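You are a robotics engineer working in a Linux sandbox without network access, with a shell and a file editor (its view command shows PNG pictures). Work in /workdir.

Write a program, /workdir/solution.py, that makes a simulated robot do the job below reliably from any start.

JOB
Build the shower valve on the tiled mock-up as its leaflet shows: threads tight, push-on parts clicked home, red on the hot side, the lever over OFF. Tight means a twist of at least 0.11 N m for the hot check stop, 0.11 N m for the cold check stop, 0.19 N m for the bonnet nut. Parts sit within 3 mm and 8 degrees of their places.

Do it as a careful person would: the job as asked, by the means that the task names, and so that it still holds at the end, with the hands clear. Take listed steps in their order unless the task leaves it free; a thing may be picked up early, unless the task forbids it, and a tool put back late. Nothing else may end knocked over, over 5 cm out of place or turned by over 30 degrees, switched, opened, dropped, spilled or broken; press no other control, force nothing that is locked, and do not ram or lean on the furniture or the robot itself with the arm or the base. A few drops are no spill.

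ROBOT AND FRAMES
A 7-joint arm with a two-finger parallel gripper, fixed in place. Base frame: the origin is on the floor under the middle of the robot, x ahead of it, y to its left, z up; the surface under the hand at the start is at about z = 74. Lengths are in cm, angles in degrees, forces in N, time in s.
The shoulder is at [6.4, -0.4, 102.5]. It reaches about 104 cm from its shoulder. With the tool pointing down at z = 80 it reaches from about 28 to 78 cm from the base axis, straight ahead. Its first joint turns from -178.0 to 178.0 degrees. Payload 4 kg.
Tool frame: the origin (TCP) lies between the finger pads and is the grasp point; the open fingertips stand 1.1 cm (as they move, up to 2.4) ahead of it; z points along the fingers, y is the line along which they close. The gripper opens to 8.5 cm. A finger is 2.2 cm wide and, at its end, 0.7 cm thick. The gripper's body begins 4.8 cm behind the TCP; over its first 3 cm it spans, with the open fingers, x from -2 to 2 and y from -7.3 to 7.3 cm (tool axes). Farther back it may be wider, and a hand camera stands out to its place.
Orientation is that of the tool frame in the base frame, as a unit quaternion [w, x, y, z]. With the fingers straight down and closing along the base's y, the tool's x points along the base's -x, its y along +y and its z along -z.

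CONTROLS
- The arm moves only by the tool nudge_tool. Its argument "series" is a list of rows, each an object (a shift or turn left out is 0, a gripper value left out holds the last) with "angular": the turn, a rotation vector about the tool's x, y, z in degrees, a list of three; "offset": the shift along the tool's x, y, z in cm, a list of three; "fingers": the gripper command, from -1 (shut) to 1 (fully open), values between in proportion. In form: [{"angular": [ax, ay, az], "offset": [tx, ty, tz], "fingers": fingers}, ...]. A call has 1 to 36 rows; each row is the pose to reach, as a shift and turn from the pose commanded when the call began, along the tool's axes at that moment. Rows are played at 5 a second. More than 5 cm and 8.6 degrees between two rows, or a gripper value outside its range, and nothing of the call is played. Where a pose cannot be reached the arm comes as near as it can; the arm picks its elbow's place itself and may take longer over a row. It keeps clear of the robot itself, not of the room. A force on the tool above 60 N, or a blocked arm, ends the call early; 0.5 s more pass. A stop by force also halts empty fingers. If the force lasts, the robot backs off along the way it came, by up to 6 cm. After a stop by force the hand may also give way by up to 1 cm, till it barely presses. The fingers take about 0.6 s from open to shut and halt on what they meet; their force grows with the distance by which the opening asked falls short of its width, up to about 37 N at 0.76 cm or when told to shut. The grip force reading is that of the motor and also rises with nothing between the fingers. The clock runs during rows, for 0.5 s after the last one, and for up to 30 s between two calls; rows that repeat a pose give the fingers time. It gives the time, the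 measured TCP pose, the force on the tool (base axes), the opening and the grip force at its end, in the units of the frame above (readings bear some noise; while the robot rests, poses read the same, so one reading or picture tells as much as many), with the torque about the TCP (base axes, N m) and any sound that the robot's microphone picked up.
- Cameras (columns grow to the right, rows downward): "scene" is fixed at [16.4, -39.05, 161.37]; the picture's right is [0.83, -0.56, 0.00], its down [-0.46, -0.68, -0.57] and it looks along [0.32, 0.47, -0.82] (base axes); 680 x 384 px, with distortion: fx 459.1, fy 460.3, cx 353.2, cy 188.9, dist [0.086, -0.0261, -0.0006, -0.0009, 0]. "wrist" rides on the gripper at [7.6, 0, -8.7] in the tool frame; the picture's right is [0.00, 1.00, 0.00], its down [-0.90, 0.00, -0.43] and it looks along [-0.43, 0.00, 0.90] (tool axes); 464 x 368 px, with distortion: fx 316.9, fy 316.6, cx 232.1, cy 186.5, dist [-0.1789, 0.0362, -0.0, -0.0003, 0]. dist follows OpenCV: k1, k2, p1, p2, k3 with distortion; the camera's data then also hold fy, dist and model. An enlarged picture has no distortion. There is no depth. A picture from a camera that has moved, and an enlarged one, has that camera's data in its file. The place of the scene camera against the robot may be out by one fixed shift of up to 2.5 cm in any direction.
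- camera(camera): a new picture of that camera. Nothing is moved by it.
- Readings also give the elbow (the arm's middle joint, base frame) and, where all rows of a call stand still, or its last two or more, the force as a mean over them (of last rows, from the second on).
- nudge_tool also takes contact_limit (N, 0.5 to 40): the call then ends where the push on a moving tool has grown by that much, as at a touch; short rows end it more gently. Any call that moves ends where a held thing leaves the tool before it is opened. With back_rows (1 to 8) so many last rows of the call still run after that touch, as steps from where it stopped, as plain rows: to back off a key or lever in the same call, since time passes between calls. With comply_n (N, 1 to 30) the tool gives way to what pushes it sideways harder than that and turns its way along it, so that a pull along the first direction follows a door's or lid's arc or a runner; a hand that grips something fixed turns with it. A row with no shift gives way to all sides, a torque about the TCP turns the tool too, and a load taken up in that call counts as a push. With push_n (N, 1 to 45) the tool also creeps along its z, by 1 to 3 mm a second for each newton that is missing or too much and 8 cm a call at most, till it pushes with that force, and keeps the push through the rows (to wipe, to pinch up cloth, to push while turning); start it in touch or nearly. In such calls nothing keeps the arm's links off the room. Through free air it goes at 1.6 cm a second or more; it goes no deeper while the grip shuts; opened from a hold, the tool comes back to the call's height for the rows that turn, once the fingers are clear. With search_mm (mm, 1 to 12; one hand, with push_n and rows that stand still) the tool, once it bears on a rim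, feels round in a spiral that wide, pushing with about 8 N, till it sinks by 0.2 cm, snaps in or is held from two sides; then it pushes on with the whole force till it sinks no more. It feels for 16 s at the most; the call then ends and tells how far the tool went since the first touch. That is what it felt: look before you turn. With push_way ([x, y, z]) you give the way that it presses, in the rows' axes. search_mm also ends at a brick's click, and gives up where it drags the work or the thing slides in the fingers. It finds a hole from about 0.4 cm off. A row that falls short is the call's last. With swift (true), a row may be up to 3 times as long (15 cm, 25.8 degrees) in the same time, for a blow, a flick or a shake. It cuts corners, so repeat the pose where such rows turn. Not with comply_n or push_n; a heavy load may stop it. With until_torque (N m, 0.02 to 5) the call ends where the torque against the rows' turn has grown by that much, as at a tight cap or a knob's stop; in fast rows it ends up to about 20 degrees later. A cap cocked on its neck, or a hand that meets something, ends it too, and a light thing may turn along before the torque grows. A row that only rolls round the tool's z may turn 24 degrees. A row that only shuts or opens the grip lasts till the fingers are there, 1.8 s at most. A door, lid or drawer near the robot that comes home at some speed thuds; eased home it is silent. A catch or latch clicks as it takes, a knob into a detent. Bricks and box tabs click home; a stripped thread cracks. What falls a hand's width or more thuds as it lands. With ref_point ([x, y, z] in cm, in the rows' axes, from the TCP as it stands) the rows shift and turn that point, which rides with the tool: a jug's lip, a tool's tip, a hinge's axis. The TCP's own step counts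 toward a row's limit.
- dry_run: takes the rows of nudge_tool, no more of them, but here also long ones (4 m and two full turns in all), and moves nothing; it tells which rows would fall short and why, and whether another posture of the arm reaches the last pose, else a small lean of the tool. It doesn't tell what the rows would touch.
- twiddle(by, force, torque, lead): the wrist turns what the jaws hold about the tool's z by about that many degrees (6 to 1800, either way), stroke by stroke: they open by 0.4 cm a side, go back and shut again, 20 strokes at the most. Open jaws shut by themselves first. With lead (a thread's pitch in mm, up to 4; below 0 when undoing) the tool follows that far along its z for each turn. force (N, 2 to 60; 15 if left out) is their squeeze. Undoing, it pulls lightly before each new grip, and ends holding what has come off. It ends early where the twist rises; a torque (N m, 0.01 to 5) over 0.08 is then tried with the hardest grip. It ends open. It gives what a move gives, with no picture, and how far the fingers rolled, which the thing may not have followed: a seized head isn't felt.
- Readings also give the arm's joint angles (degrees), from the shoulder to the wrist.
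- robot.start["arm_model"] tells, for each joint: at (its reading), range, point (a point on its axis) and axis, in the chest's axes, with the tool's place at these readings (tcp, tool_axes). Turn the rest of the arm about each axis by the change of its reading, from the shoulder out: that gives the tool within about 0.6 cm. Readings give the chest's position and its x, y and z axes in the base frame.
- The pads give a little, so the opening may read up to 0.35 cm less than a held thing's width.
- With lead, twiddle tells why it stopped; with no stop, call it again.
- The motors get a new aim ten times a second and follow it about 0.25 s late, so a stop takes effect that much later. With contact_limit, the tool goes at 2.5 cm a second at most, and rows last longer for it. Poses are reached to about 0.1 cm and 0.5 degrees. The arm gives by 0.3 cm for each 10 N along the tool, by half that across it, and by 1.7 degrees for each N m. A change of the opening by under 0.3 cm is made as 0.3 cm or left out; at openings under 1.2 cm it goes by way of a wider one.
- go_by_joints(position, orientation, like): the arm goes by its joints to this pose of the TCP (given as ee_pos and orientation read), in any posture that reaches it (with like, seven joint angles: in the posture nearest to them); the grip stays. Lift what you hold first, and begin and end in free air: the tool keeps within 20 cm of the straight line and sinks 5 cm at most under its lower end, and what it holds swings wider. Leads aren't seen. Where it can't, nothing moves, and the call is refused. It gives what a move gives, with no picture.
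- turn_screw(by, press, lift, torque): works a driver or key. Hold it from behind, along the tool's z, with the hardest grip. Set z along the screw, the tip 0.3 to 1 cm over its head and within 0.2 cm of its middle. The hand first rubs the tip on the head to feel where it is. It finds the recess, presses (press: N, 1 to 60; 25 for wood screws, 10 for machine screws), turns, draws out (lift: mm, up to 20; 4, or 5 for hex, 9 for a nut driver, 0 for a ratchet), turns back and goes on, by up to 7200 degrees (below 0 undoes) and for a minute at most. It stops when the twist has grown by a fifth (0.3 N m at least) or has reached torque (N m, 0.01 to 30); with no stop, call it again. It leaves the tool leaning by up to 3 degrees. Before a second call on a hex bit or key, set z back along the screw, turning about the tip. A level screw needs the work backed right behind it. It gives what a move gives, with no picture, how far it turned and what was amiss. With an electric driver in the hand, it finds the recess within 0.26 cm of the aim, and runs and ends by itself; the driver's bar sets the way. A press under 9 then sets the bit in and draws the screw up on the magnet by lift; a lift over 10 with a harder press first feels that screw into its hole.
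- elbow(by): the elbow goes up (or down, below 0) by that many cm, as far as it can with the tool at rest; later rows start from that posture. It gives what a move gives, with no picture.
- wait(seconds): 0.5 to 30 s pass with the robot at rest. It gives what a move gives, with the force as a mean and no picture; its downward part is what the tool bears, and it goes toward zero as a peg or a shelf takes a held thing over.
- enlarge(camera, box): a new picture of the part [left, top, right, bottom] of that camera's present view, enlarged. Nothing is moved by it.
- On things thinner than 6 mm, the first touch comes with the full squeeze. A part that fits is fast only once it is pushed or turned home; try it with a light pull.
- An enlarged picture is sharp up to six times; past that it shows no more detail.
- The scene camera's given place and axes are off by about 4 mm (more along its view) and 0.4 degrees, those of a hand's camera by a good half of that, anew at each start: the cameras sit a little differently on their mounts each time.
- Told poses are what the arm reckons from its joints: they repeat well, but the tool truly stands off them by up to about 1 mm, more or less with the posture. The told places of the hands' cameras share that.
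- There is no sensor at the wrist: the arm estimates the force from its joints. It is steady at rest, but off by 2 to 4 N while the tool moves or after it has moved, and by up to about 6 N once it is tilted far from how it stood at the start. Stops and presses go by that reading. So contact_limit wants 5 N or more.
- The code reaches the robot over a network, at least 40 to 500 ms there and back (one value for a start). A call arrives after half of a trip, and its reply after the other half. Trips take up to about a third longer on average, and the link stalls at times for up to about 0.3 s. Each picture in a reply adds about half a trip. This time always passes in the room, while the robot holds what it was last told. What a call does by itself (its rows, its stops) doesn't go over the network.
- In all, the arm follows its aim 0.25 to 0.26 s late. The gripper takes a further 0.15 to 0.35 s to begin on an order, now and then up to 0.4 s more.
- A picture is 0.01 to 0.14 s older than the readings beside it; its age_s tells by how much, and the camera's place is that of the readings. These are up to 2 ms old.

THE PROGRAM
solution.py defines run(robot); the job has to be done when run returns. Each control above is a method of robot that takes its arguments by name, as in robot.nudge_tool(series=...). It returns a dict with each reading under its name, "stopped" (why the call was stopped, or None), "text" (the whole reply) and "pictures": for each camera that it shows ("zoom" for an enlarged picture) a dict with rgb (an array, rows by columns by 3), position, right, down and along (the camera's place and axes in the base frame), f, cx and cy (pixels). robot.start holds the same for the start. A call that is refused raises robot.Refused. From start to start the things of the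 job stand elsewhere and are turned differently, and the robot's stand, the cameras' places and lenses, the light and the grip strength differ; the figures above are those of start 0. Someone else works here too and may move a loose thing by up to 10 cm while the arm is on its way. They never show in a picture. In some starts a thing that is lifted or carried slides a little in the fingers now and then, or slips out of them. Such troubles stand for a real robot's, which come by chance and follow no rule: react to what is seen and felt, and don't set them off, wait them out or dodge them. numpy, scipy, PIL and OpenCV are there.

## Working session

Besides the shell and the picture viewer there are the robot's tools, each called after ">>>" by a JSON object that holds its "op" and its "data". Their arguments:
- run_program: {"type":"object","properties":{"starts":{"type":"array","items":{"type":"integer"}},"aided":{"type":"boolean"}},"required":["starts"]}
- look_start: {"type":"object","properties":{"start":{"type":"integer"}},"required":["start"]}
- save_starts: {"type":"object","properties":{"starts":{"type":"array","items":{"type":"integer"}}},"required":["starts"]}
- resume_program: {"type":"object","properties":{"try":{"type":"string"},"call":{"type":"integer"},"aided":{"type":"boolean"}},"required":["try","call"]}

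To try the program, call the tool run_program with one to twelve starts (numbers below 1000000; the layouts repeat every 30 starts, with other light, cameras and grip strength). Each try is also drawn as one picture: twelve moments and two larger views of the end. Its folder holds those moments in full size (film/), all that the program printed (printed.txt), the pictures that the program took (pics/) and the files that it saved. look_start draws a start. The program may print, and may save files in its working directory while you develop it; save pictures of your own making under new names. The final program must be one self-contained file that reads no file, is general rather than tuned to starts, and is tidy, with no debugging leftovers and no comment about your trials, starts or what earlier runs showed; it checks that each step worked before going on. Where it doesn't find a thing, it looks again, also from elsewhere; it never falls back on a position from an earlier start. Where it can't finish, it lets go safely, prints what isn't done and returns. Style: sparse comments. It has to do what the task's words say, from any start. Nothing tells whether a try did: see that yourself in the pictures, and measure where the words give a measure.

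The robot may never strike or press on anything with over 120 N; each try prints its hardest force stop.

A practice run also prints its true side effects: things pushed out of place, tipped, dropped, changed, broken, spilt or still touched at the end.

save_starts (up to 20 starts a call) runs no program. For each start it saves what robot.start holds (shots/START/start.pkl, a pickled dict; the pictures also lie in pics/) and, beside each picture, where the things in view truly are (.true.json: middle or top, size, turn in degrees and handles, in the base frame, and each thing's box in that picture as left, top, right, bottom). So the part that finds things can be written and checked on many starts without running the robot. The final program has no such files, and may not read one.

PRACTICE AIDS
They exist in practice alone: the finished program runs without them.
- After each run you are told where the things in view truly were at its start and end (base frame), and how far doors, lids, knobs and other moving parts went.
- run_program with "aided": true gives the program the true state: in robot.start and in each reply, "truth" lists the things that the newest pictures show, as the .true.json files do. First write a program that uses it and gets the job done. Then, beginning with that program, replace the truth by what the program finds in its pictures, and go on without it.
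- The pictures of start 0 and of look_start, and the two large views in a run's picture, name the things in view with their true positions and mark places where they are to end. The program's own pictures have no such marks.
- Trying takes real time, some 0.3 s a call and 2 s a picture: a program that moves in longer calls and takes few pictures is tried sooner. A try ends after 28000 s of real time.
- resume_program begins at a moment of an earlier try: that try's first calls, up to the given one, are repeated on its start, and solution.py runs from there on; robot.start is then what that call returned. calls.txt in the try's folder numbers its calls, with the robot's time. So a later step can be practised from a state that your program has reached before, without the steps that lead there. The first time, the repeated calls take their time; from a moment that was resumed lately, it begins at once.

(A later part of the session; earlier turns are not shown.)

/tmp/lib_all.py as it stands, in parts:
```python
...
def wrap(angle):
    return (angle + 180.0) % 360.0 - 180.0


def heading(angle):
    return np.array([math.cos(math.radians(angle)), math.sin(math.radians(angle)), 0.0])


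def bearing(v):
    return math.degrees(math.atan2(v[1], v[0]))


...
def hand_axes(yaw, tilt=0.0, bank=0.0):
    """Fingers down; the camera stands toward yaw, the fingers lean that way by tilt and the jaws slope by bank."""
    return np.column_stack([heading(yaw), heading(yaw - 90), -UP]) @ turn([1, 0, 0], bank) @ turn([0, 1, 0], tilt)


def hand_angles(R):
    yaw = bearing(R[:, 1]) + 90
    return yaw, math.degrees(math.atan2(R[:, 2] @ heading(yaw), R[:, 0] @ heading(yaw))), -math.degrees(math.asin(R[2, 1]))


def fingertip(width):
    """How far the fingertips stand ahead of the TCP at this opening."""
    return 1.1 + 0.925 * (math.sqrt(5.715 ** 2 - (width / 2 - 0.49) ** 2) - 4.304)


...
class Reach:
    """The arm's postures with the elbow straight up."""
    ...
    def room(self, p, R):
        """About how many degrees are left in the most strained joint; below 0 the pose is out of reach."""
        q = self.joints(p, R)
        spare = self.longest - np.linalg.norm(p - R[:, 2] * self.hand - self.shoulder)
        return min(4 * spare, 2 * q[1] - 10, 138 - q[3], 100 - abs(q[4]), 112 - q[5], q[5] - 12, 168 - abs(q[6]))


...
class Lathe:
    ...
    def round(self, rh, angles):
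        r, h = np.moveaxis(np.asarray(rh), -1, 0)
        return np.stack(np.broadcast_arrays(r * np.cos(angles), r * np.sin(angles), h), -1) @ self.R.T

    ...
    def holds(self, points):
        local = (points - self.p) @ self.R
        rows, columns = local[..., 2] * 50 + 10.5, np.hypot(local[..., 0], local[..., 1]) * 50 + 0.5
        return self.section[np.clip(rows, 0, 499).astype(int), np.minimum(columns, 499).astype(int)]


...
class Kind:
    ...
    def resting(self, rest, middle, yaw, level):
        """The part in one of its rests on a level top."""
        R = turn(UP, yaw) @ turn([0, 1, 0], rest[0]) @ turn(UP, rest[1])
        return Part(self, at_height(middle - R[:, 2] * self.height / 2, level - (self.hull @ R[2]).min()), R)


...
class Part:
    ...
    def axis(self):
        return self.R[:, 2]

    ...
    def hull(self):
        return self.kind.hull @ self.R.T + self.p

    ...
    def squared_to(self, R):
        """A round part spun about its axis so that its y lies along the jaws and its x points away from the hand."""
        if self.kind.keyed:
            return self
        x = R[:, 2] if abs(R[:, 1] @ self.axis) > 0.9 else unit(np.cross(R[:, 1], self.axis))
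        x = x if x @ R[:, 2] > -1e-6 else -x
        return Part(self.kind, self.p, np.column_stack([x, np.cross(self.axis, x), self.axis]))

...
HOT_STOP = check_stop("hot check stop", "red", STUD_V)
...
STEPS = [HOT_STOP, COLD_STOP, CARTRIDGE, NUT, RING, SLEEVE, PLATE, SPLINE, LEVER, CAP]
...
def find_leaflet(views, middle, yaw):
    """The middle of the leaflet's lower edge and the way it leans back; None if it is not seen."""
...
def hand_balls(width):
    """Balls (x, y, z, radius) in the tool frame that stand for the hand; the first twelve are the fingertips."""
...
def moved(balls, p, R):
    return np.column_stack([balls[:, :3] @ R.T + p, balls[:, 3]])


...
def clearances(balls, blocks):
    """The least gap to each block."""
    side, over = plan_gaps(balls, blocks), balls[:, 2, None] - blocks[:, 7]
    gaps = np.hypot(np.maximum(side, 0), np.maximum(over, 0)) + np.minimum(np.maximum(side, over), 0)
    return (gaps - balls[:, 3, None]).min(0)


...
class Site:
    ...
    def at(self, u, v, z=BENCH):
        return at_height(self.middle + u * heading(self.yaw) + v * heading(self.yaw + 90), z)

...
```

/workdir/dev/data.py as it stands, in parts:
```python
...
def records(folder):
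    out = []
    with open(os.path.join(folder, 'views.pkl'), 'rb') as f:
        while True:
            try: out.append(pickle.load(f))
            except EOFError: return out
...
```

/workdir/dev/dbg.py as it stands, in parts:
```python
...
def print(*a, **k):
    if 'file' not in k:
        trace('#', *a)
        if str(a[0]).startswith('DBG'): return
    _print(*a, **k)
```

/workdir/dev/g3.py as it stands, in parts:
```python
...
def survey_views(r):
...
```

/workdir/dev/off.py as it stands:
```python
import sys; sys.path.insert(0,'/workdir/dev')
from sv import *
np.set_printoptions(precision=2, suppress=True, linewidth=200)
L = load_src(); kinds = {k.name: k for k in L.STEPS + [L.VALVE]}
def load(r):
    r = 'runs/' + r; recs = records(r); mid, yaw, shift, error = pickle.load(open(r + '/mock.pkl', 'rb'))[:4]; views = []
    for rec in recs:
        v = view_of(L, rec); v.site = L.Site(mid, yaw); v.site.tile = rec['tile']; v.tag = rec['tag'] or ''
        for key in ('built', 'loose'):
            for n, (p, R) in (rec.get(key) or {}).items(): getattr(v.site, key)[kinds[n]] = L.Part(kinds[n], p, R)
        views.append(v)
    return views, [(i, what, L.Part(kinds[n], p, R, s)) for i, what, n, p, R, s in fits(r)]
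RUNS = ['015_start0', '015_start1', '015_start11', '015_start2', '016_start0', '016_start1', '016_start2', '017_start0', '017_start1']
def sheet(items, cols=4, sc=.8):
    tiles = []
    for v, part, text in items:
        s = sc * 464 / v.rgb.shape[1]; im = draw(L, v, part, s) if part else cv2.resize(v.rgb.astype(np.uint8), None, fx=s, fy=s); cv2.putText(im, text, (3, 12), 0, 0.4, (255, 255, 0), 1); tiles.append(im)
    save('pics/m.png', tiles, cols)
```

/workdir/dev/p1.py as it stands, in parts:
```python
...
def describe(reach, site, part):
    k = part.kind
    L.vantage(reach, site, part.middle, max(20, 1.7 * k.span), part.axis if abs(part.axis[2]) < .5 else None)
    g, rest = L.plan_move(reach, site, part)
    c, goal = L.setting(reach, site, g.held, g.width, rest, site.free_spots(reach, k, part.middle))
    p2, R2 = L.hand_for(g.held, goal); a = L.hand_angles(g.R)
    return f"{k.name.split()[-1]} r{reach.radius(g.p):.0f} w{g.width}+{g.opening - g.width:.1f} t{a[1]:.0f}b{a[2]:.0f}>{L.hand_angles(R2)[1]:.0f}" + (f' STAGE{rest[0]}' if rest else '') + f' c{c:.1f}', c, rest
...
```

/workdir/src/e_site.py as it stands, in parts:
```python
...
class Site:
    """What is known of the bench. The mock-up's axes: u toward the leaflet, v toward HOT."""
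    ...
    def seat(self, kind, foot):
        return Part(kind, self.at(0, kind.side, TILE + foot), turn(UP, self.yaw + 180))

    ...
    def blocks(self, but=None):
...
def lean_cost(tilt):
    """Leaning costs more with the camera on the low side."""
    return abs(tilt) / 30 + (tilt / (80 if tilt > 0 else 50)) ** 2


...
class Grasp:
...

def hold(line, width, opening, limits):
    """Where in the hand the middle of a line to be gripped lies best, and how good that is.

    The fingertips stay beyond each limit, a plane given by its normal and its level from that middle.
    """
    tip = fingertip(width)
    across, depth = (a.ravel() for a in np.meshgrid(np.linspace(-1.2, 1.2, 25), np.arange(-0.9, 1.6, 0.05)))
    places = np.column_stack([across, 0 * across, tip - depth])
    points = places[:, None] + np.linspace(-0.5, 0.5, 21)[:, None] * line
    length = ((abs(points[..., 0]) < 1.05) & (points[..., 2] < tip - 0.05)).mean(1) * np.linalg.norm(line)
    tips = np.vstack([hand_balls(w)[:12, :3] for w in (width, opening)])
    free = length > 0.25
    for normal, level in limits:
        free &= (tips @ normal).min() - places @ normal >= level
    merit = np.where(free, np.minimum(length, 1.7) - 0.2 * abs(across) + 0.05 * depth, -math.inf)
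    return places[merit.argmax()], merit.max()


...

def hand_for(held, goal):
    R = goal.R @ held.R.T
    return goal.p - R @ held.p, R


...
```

View /workdir/pics/m.png

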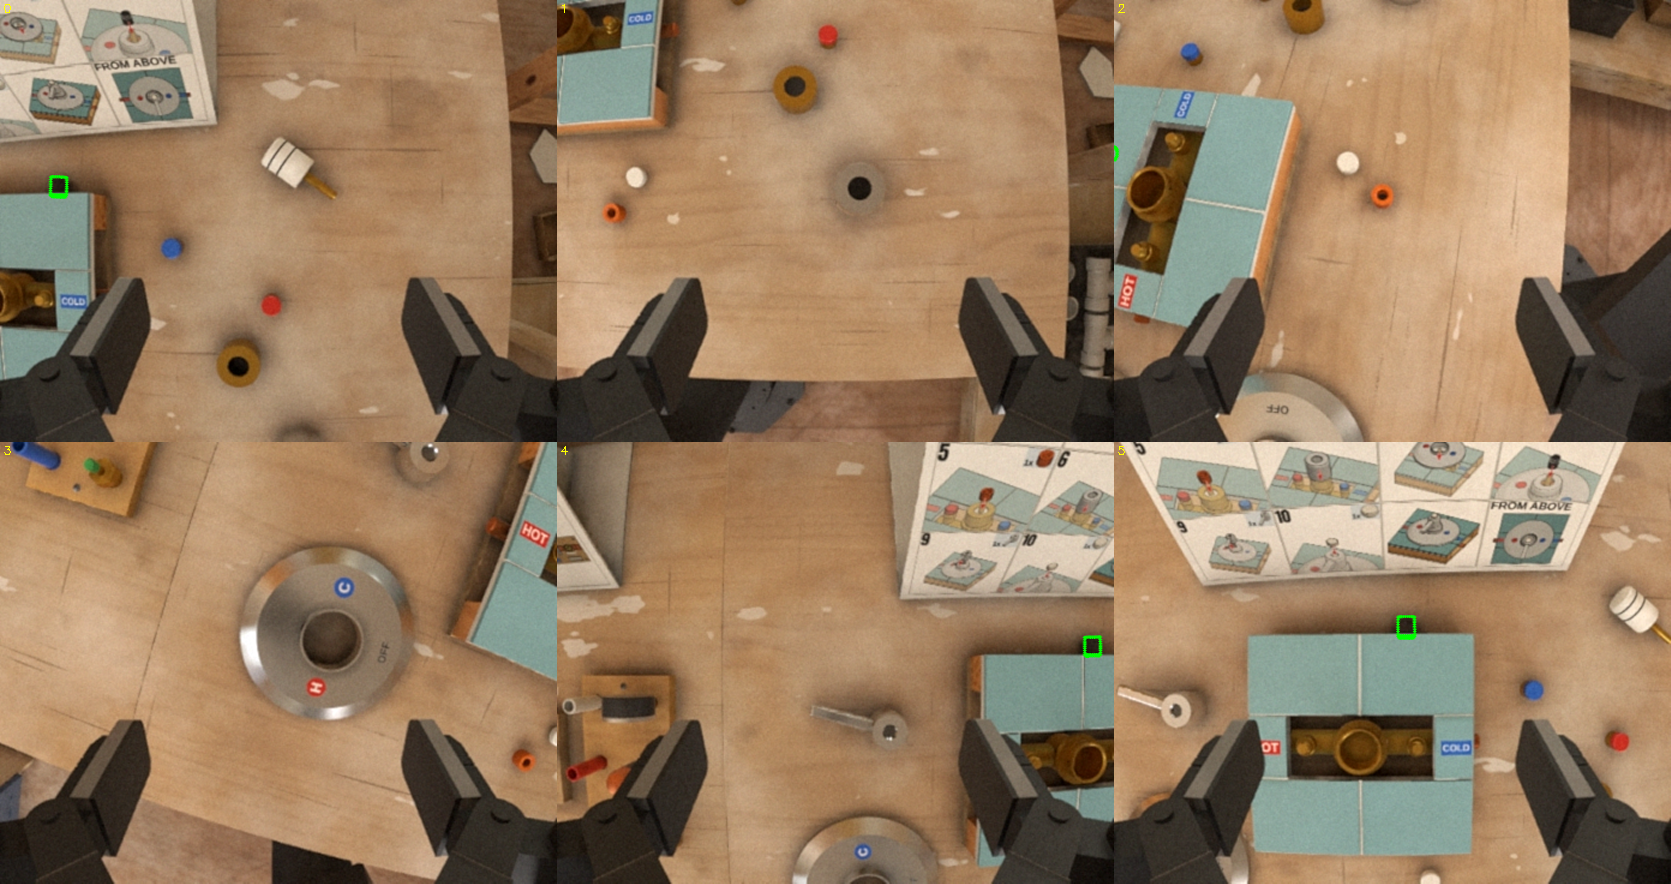

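```bash
cd /workdir && python3 - <<'EOF'
import re
s = open('src/e_site.py').read()
old = s[s.index('def hold('):s.index('def hand_for(')]
new = '''def holds(line, width, opening, limits):
    """Where in the hand the middle of a line to be gripped lies best, also off to either side, and how good that is.

    The fingertips stay beyond each limit, a plane given by its normal and its level from that middle.
    """
    tip = fingertip(width)
    across, depth = (a.ravel() for a in np.meshgrid(np.linspace(-1.2, 1.2, 25), np.arange(-0.9, 1.6, 0.05)))
    places = np.column_stack([across, 0 * across, tip - depth])
    points = places[:, None] + np.linspace(-0.5, 0.5, 21)[:, None] * line
    length = ((abs(points[..., 0]) < 1.05) & (points[..., 2] < tip - 0.05)).mean(1) * np.linalg.norm(line)
    tips = np.vstack([hand_balls(w)[:12, :3] for w in (width, opening)])
    free = length > 0.25
    for normal, level in limits:
        free &= (tips @ normal).min() - places @ normal >= level
    merit = np.minimum(length, 1.7) - 0.2 * abs(across) + 0.05 * depth
    choices = [(free, 0), (free & (across > 0.55), 2), (free & (across < -0.55), 2)]
    return [(places[some][merit[some].argmax()], merit[some].max() - loss) for some, loss in choices if some.any()]


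def grasps(part, limit):
    """Ways to take the part that keep the fingertips beyond a plane in its axes, with their costs, the cheapest first."""
    kind, lying, rows = part.kind, abs(part.axis[2]) < 0.9, []
    grips = [(*grip, False) for grip in kind.grips]
    if lying and kind.height < 6 and not kind.keyed and limit[0][2] < 0.5:
        grips.append((0, kind.height, kind.height, 0, True))
    banks = (0, 8, -8, 15, -15, 22, -22, 28, -28) if lying or kind.keyed else (0,)
    tilts = (0, 8, -8, 16, -16, 24, -24, 32, -32, 40, -40, 48, -48, 55, 62)
    for (rank, (low, high, width, wall, ends)), tilt, bank, spare in itertools.product(enumerate(grips), tilts, banks, (1.5, 0.7)):
        if ends and bank:
            continue
        middle, known = part.p + part.axis * (low + high) / 2, {}
        for yaw in bearing(part.axis) + 90 * ends + np.array([0, 180]) if lying else range(0, 360, 10):
            R, level = hand_axes(yaw, tilt, bank), hand_axes(yaw, tilt)
            axes = level.T @ part.squared_to(level).R
            key = yaw if lying else 0
            if key not in known:
                line = axes[:, 0] * kind.radius if ends else axes[:, 2] * (high - low)
                limits = [(R[2], part.hull[:, 2].min() + 0.2 - middle[2]), (axes @ limit[0], limit[1] - limit[0][2] * (low + high) / 2)]
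                limits += [(-wall * axes[:, 2], (low - high) / 2)]
                known[key] = holds(line, width, width + spare, limits)
            for place, merit in known[key]:
                held = Part(kind, place - axes[:, 2] * (low + high) / 2, axes)
                cost = lean_cost(tilt) + abs(bank) / 8 + rank + (spare < 1) + 2 - merit
                rows.append((cost, Grasp(middle - R @ place, R, held, width, width + spare, R @ level[2])))
    return sorted(rows, key=lambda row: row[0])


'''
open('src/e_site.py', 'w').write(s.replace(old, new))
EOF
python3 dev/p1.py 019_start3 019_start2 | grep -v DBG
cat > dev/p3.py <<'EOF'
# random drops near the mock-up: which cannot be taken
from p1 import *
rng = np.random.default_rng(int(sys.argv[2])); r = sys.argv[1]
site0, views, truth = survey_views(r); s = r.split('start')[1]
reach = L.Reach(pickle.load(open(f'shots/{s}/start.pkl', 'rb'))); leaf = L.find_leaflet(views, site0.middle, site0.yaw)
n = bad = 0
for it in range(int(sys.argv[3])):
    i = rng.integers(10); k = L.STEPS[i]
    if k is L.PLATE: continue
    site = L.Site(site0.middle, site0.yaw); site.leaflet = leaf
    site.loose = {kk: truth[kk] for kk in L.STEPS[i + 1:] if kk in truth}
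    for kk in L.STEPS[:i]: site.built[kk] = site.seat(kk, kk.home)
    rest = k.rests[rng.integers(len(k.rests))]
    side = rng.integers(4); t = rng.uniform(-11, 11); yaw = rng.uniform(0, 360); gap = rng.choice([0, 0, .5, 1.5])
    n_ = L.heading(site.yaw + 90 * side); part = k.resting(rest, site.middle, yaw, 74.)
    d = 11 + gap - ((part.hull - site.middle) @ n_).min()
    part = k.resting(rest, site.middle + n_ * d + t * L.heading(site.yaw + 90 * side + 90), yaw, 74.)
    if L.clearances(np.pad(part.hull, ((0, 0), (0, 1))), site.blocks(k)).min() < -0.05: continue
    n += 1
    try: txt = describe(reach, site, part)[0]
    except L.Trouble as e:
        bad += 1; print('FAIL', k.name, rest, 'side', side, 'gap', gap, 'axis', round(L.wrap(L.bearing(part.axis) - L.bearing(n_))), site.place(part.middle), e, flush=True)
print(n, bad)
EOF
timeout 500 python3 dev/p3.py 019_start3 1 100 | grep -v DBG > /tmp/a.txt & timeout 500 python3 dev/p3.py 019_start0 2 100 | grep -v DBG > /tmp/b.txt; wait; cat /tmp/a.txt /tmp/b.txt
```

```text
3 cartridge r83 w3.5+1.5 t-16b22>74 c3.5; handle spline FAIL the hand cannot take it where it lies [12.13 -4.65] r74; lever r65 w4.0+1.5 t0b-0>0 c0.0; cap r46 w2.2+1.5 t0b-0>0 c1.8 13
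2 cartridge r56 w3.5+1.5 t-16b8>74 c3.5; spline r48 w1.8+1.5 t-8b-0>82 c4.6; lever r83 w4.0+1.5 t0b28>0 c0.0; cap r82 w2.2+1.5 t24b-0>24 c2.8 14
FAIL cold check stop (90, 0) side 1 gap 0.0 axis 49 [ 6.52 12.45] the hand cannot take it where it lies
FAIL scald limit ring (90, 0) side 1 gap 0.5 axis -31 [-9.18 12.72] the hand cannot take it where it lies
FAIL handle spline (180, 0) side 0 gap 0.5 axis -13 [12.38 -5.28] the hand cannot take it where it lies
FAIL chrome sleeve (180, 0) side 0 gap 0.5 axis 114 [14.11  6.32] the hand cannot take it where it lies
FAIL index cap (180, 0) side 0 gap 1.5 axis 7 [13.59 -0.39] the hand cannot take it where it lies
FAIL scald limit ring (90, 0) side 2 gap 0.0 axis 107 [-12.24  10.46] the hand cannot take it where it lies
FAIL index cap (180, 0) side 3 gap 0.0 axis 13 [  8.48 -12.07] the hand cannot take it where it lies
FAIL handle spline (0, 0) side 0 gap 0.5 axis 45 [12.39  3.39] the hand cannot take it where it lies
FAIL lever (90, -80) side 1 gap 0.5 axis 78 [-6.83 13.79] the hand cannot take it where it lies
FAIL index cap (90, 0) side 3 gap 0.0 axis -137 [ 10.92 -12.22] the hand cannot take it where it lies
FAIL cold check stop (180, 0) side 3 gap 0.0 axis -73 [ -2.72 -12.03] the hand cannot take it where it lies
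FAIL scald limit ring (90, 0) side 2 gap 0.0 axis 167 [-12.01  -1.9 ] the hand cannot take it where it lies
FAIL handle spline (180, 0) side 3 gap 1.5 axis 105 [  2.13 -13.37] the hand cannot take it where it lies
FAIL lever (90, -80) side 3 gap 0.5 axis 122 [ -7.72 -13.95] the hand cannot take it where it lies
FAIL index cap (180, 0) side 2 gap 0.0 axis -52 [-12.09   2.37] the hand cannot take it where it lies
FAIL lever (90, 80) side 2 gap 0.5 axis 7 [-13.54   4.2 ] the hand cannot take it where it lies
FAIL index cap (180, 0) side 0 gap 1.5 axis -42 [13.58 10.74] the hand cannot take it where it lies
FAIL index cap (90, 0) side 0 gap 0.0 axis 45 [11.9  -4.32] the hand cannot take it where it lies
FAIL cold check stop (90, 0) side 0 gap 0.0 axis -97 [12.16  6.42] the hand cannot take it where it lies
FAIL hot check stop (0, 0) side 2 gap 0.0 axis -135 [-12.04   4.66] the hand cannot take it where it lies
FAIL lever (90, 80) side 2 gap 0.5 axis -123 [-13.96  -2.34] the hand cannot take it where it lies
FAIL index cap (90, 0) side 3 gap 0.0 axis -3 [  2.9  -11.78] the hand cannot take it where it lies
FAIL index cap (180, 0) side 2 gap 0.0 axis 67 [-12.09   2.52] the hand cannot take it where it lies
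FAIL scald limit ring (90, 0) side 0 gap 0.5 axis 64 [12.8  -9.56] the hand cannot take it where it lies
FAIL cold check stop (180, 0) side 0 gap 0.5 axis -156 [12.55 -7.47] the hand cannot take it where it lies
FAIL mixer cartridge (90, 0) side 0 gap 0.5 axis -72 [14.42 -2.61] the hand cannot take it where it lies
73 26
FAIL index cap (180, 0) side 3 gap 0.5 axis 157 [ -2.38 -12.59] the hand cannot take it where it lies
FAIL handle spline (90, 0) side 1 gap 0.0 axis -132 [ 6.56 12.3 ] the hand cannot take it where it lies
FAIL hot check stop (180, 0) side 2 gap 0.0 axis -102 [-12.04  -0.5 ] the hand cannot take it where it lies
FAIL index cap (0, 0) side 1 gap 0.0 axis -90 [-2.28 12.08] the hand cannot take it where it lies
FAIL lever (90, -80) side 0 gap 0.5 axis -178 [13.46  2.58] the hand cannot take it where it lies
FAIL chrome sleeve (180, 0) side 2 gap 0.0 axis 20 [-13.58  -4.16] the hand cannot take it where it lies
FAIL handle spline (0, 0) side 2 gap 0.0 axis -180 [-11.87   7.74] the hand cannot take it where it lies
FAIL handle spline (0, 0) side 3 gap 0.0 axis 90 [  2.49 -11.88] the hand cannot take it where it lies
FAIL hot check stop (0, 0) side 1 gap 0.5 axis -90 [-2.66 12.54] the hand cannot take it where it lies
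FAIL index cap (180, 0) side 0 gap 0.0 axis -159 [12.09  8.42] the hand cannot take it where it lies
FAIL cold check stop (90, 0) side 0 gap 0.0 axis -118 [12.35  8.95] the hand cannot take it where it lies
FAIL index cap (180, 0) side 2 gap 1.5 axis 170 [-13.58  -5.25] the hand cannot take it where it lies
FAIL hot check stop (180, 0) side 0 gap 0.0 axis -116 [12.06  0.39] the hand cannot take it where it lies
FAIL cold check stop (180, 0) side 3 gap 0.0 axis -168 [  2.53 -12.04] the hand cannot take it where it lies
FAIL index cap (180, 0) side 3 gap 1.5 axis 178 [ 10.73 -13.6 ] the hand cannot take it where it lies
FAIL bonnet nut (180, 0) side 2 gap 0.5 axis 158 [-13.82   6.18] the hand cannot take it where it lies
FAIL lever (0, 0) side 0 gap 0.0 axis 0 [12.99  0.49] the hand cannot take it where it lies
FAIL index cap (180, 0) side 0 gap 0.5 axis 160 [12.58 -1.54] the hand cannot take it where it lies
FAIL hot check stop (90, 0) side 0 gap 0.0 axis -143 [12.39  5.03] the hand cannot take it where it lies
FAIL handle spline (180, 0) side 2 gap 0.0 axis 150 [-11.9   -6.91] the hand cannot take it where it lies
FAIL index cap (180, 0) side 0 gap 0.0 axis 88 [12.1  -2.91] the hand cannot take it where it lies
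FAIL handle spline (90, 0) side 0 gap 0.0 axis -83 [12.02  7.71] the hand cannot take it where it lies
FAIL hot check stop (180, 0) side 2 gap 0.0 axis -129 [-12.05  -2.38] the hand cannot take it where it lies
FAIL cold check stop (0, 0) side 1 gap 0.0 axis -90 [-2.63 12.03] the hand cannot take it where it lies
FAIL handle spline (90, 0) side 2 gap 0.5 axis -68 [-12.75   0.71] the hand cannot take it where it lies
FAIL hot check stop (90, 0) side 0 gap 0.5 axis -43 [12.95  5.46] the hand cannot take it where it lies
FAIL scald limit ring (90, 0) side 3 gap 0.0 axis 53 [ -7.39 -12.32] the hand cannot take it where it lies
81 27
```

```bash
cd /workdir && cat > dev/p4.py <<'EOF'
from p1 import *
r = '019_start3'
site, views, truth = survey_views(r); s = r.split('start')[1]
reach = L.Reach(pickle.load(open(f'shots/{s}/start.pkl', 'rb'))); site.leaflet = L.find_leaflet(views, site.middle, site.yaw)
def why(part, rest):
    kind = part.kind; blocks = site.blocks(kind); resting = rest and kind.resting(rest, np.zeros(3), 0, 0); out = []
    for cost, g in L.grasps(part, (resting.R[2], 0.2 - resting.p[2]) if rest else (L.UP, kind.floor)):
        balls = L.moved(np.vstack([L.hand_balls(g.opening), L.hand_balls(g.width)]), g.p, g.R); gaps = L.clearances(balls, blocks)
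        per = [L.clearances(b[None], blocks).min() for b in balls] if gaps.min() > -.5 else [0]
        out.append((round(min(gaps.min(), 1), 2), int(gaps.argmin()), round(reach.room(g.p, g.R)), np.round(L.hand_angles(g.R)).tolist(), g.width, g.held.middle.round(1).tolist(), (np.vstack([L.hand_balls(g.opening), L.hand_balls(g.width)])[int(np.argmin(per))]).round(1).tolist()))
    for o in sorted(out, key=lambda o: -min(o[0], o[2]))[:6]: print(o)
why(truth[L.SPLINE], None); print(); why(truth[L.SPLINE], (0, 0)); print()
why(L.HOT_STOP.resting((0, 0), site.at(-12.04, 4.66), 0, 74.), None)
EOF
python3 dev/p4.py
```

```text
DBG leaflet 0.3 [ 63.2 -68.1  74. ] -132.5
(np.float64(-1.05), 20, -1, [-45.0, 0.0, -15.0], 1.8, [0.2, -0.0, 2.2], [-1.1, 1.6, 2.3, 0.0])
(np.float64(-1.05), 20, -1, [-45.0, 0.0, -15.0], 1.8, [0.2, -0.0, 2.2], [-1.1, 1.2, 2.4, 0.0])
(np.float64(-1.55), 20, 0, [-45.0, 0.0, -8.0], 1.8, [0.7, -0.0, 1.9], [-1.1, 1.6, 2.3, 0.0])
(np.float64(-1.55), 20, 1, [-45.0, 0.0, -15.0], 1.8, [0.7, -0.0, 2.2], [-1.1, 1.6, 2.3, 0.0])
(np.float64(-1.55), 20, 0, [-45.0, 0.0, -8.0], 1.8, [0.7, -0.0, 1.9], [-1.1, 1.2, 2.4, 0.0])
(np.float64(-1.55), 20, 1, [-45.0, 0.0, -15.0], 1.8, [0.7, -0.0, 2.2], [-1.1, 1.2, 2.4, 0.0])

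(np.float64(-1.15), 20, -1, [-45.0, 0.0, -8.0], 1.8, [0.3, -0.0, 1.9], [-1.1, 1.6, 2.3, 0.0])
(np.float64(-1.15), 20, 0, [-45.0, 0.0, -15.0], 1.8, [0.3, -0.0, 2.2], [-1.1, 1.6, 2.3, 0.0])
(np.float64(-1.15), 20, -1, [-45.0, 0.0, -8.0], 1.8, [0.3, -0.0, 1.9], [-1.1, 1.2, 2.4, 0.0])
(np.float64(-1.15), 20, 0, [-45.0, 0.0, -15.0], 1.8, [0.3, -0.0, 2.2], [-1.1, 1.2, 2.4, 0.0])
(np.float64(-1.55), 20, 0, [-45.0, 0.0, -8.0], 1.8, [0.7, -0.0, 1.9], [-1.1, 1.6, 2.3, 0.0])
(np.float64(-1.55), 20, 1, [-45.0, 0.0, -15.0], 1.8, [0.7, -0.0, 2.2], [-1.1, 1.6, 2.3, 0.0])

(np.float64(0.02), 20, 11, [-50.0, 8.0, -0.0], 2.1, [0.6, 0.0, 2.1], [1.0, -2.9, -2.7, 1.0])
(np.float64(0.02), 20, 11, [-40.0, 8.0, -0.0], 2.1, [0.6, 0.0, 2.1], [1.0, 2.9, -2.7, 1.0])
(np.float64(-0.0), 20, 11, [-50.0, 8.0, -0.0], 2.1, [0.6, 0.0, 2.1], [1.0, -3.3, -2.7, 1.0])
(np.float64(0.0), 20, 11, [-40.0, 8.0, -0.0], 2.1, [0.6, 0.0, 2.1], [1.0, 3.3, -2.7, 1.0])
(np.float64(-0.04), 20, 0, [-30.0, 16.0, -0.0], 2.1, [0.5, 0.0, 2.4], [1.1, 2.2, 2.3, 0.0])
(np.float64(-0.04), 20, 0, [150.0, -16.0, -0.0], 2.1, [-0.5, 0.0, 2.4], [-1.1, -2.2, 2.3, 0.0])
```

```bash
cd /workdir && cat dev/data.py; python3 - <<'EOF'
import json,glob
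for s in (3, 8, 5):
    for cam in ('scene',):
        T = json.load(open(glob.glob(f'/workdir/shots/{s}/pics/*{cam}*.true.json')[0]))
        T = T if isinstance(T, list) else T.get('things')
        print(s, [(t['name'], t['centre'], t['yaw'], t['tilt']) for t in T if 'spline' in t['name'] or 'cartr' in t['name']])
for s in range(20):
    T = json.load(open(glob.glob(f'/workdir/shots/{s}/pics/*scene*.true.json')[0]))
    T = T if isinstance(T, list) else T.get('things')
    print(s, len(T), [(t['centre'][:2], t['yaw']) for t in T if 'spline' in t['name']], [n for n in ('ring','sleeve','plate','hot','cold','cartr','nut','spline','lever','cap') if not any(n in t['name'] for t in T)])
EOF
grep -h "spline" runs/012_start3/trace.txt runs/019_start3/trace.txt | head -5; grep -i "spline" runs/019_start3/printed.txt | head
```

```text
import pickle, glob, sys, os, numpy as np, cv2
def load_src(extra=()):
    import types
    code = ''.join(open(f).read() for f in sorted(glob.glob('/workdir/src/*.py')) + list(extra))
    open('/tmp/lib_all.py', 'w').write(code)
    sys.path.insert(0, '/tmp'); import importlib, lib_all; importlib.reload(lib_all)
    return lib_all
def records(folder):
    out = []
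    with open(os.path.join(folder, 'views.pkl'), 'rb') as f:
        while True:
            try: out.append(pickle.load(f))
            except EOFError: return out
def view_of(L, rec):
    pic = dict(rec['picture']); pic['rgb'] = cv2.imdecode(rec['png'], cv2.IMREAD_UNCHANGED)
    v = L.View(pic).mount(rec['shift'], rec['error']); v.reading = rec['reading']; v.opening = rec['opening']; v.rec = rec
    return v
def save(name, tiles, cols):
    h = max(t.shape[0] for t in tiles); w = max(t.shape[1] for t in tiles)
    rows = -(-len(tiles) // cols); im = np.zeros((rows * h, cols * w, 3), np.uint8)
    for i, t in enumerate(tiles):
        if t.ndim == 2: t = np.dstack([t] * 3)
        im[i // cols * h:i // cols * h + t.shape[0], i % cols * w:i % cols * w + t.shape[1]] = t
    cv2.imwrite(name, im[..., ::-1])
3 [('mixer cartridge', [30.8, -79.9, 75.7], -171.0, 90)]
8 [('mixer cartridge', [40.2, -54.1, 75.7], 45.0, 90), ('handle spline', [52.6, -55.5, 74.9], 116.0, 90)]
5 [('mixer cartridge', [82.1, -19.7, 75.7], -105.0, 90), ('handle spline', [83.6, -31.9, 74.9], -146.0, 90)]
0 15 [([59.8, -26.3], 137.0)] []
1 11 [([51.0, -24.6], 107.0)] []
2 10 [([53.4, -10.3], -148.0)] []
3 13 [] ['spline']
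4 11 [([46.6, -3.4], 174.0)] []
5 10 [([83.6, -31.9], -146.0)] []
6 11 [([21.8, -37.5], -177.0)] []
7 16 [([51.4, -30.3], 111.0)] []
8 10 [([52.6, -55.5], 116.0)] []
9 10 [([68.2, -35.7], 14.0)] []
10 15 [([52.1, -24.3], 111.0)] []
11 10 [([67.3, -29.3], 97.0)] []
12 10 [([44.8, -10.6], -30.0)] []
13 13 [([48.5, -27.3], -28.0)] []
14 9 [([76.2, -24.8], -111.0)] ['ring']
15 10 [([72.4, -15.1], -144.0)] []
16 10 [([62.1, 9.1], 73.0)] []
17 10 [([59.2, -22.2], -119.0)] []
18 10 [([28.5, -39.4], 88.0)] []
19 10 [([36.5, 0.4], 133.0)] []
  view 9 zoom handle spline
* survey handle spline 0.59/4.3 at [ 50.09 -59.17  74.9 ] tip 90 yaw -46 | true ([49.9, -59.2, 74.9], 135.0, 90)
# Stopped: the hot check stop would not go in. Not done: hot check stop, cold check stop, mixer cartridge, bonnet nut, scald limit ring, chrome sleeve, trim plate, handle spline, lever, index cap.
Stopped: the hot check stop would not go in. Not done: hot check stop, cold check stop, mixer cartridge, bonnet nut, scald limit ring, chrome sleeve, trim plate, handle spline, lever, index cap.
```

>>> {"op": "look_start", "data": {"start": 3}}

```text
time_s: 0.0
ee_pos: [47.45, -26.59, 103.73]
orientation: [0.001, 0.0, 1.0, -0.001]
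contact_force: [0.0, 0.0, 0.0]
torque: [0.0, 0.0, 0.0]
gripper_width: 8.5
grip_force: 0.0
joint angles: [-13.5, 27.2, 31.9, 75.6, -14.2, 80.9, -135.3]
elbow: [24.91, -5.19, 139.71]
chest position: [0.0, -0.01, 102.47]
chest axes: [[1.0, 0.0, 0.0], [0.0, 1.0, 0.0], [0.0, 0.0, 1.0]]
pictures: runs/020_start3/pics/000_scene.png, runs/020_start3/pics/000_wrist.png
```

```bash
cd /workdir && python3 - <<'EOF'
import cv2
im = cv2.imread('runs/020_start3/pics/000_scene.png'); print(im.shape)
cv2.imwrite('pics/m.png', cv2.resize(im, None, fx=2, fy=2, interpolation=cv2.INTER_CUBIC))
EOF
cat > dev/g6.py <<'EOF'
from g3 import *
for r in ('012_start3', '019_start3'):
    recs = records('runs/' + r); last = None
    for i, rec in enumerate(recs):
        for t in rec['truth'] or []:
            if 'spline' in t['name'] and t['centre'] != last: print(r, i, rec['t'], t['centre'], t['yaw']); last = t['centre']
EOF
python3 dev/g6.py
```

```text
(384, 680, 3)
012_start3 0 7.9 [49.9, -59.2, 74.9] 135.0
019_start3 0 8.4 [49.9, -59.2, 74.9] 135.0
```

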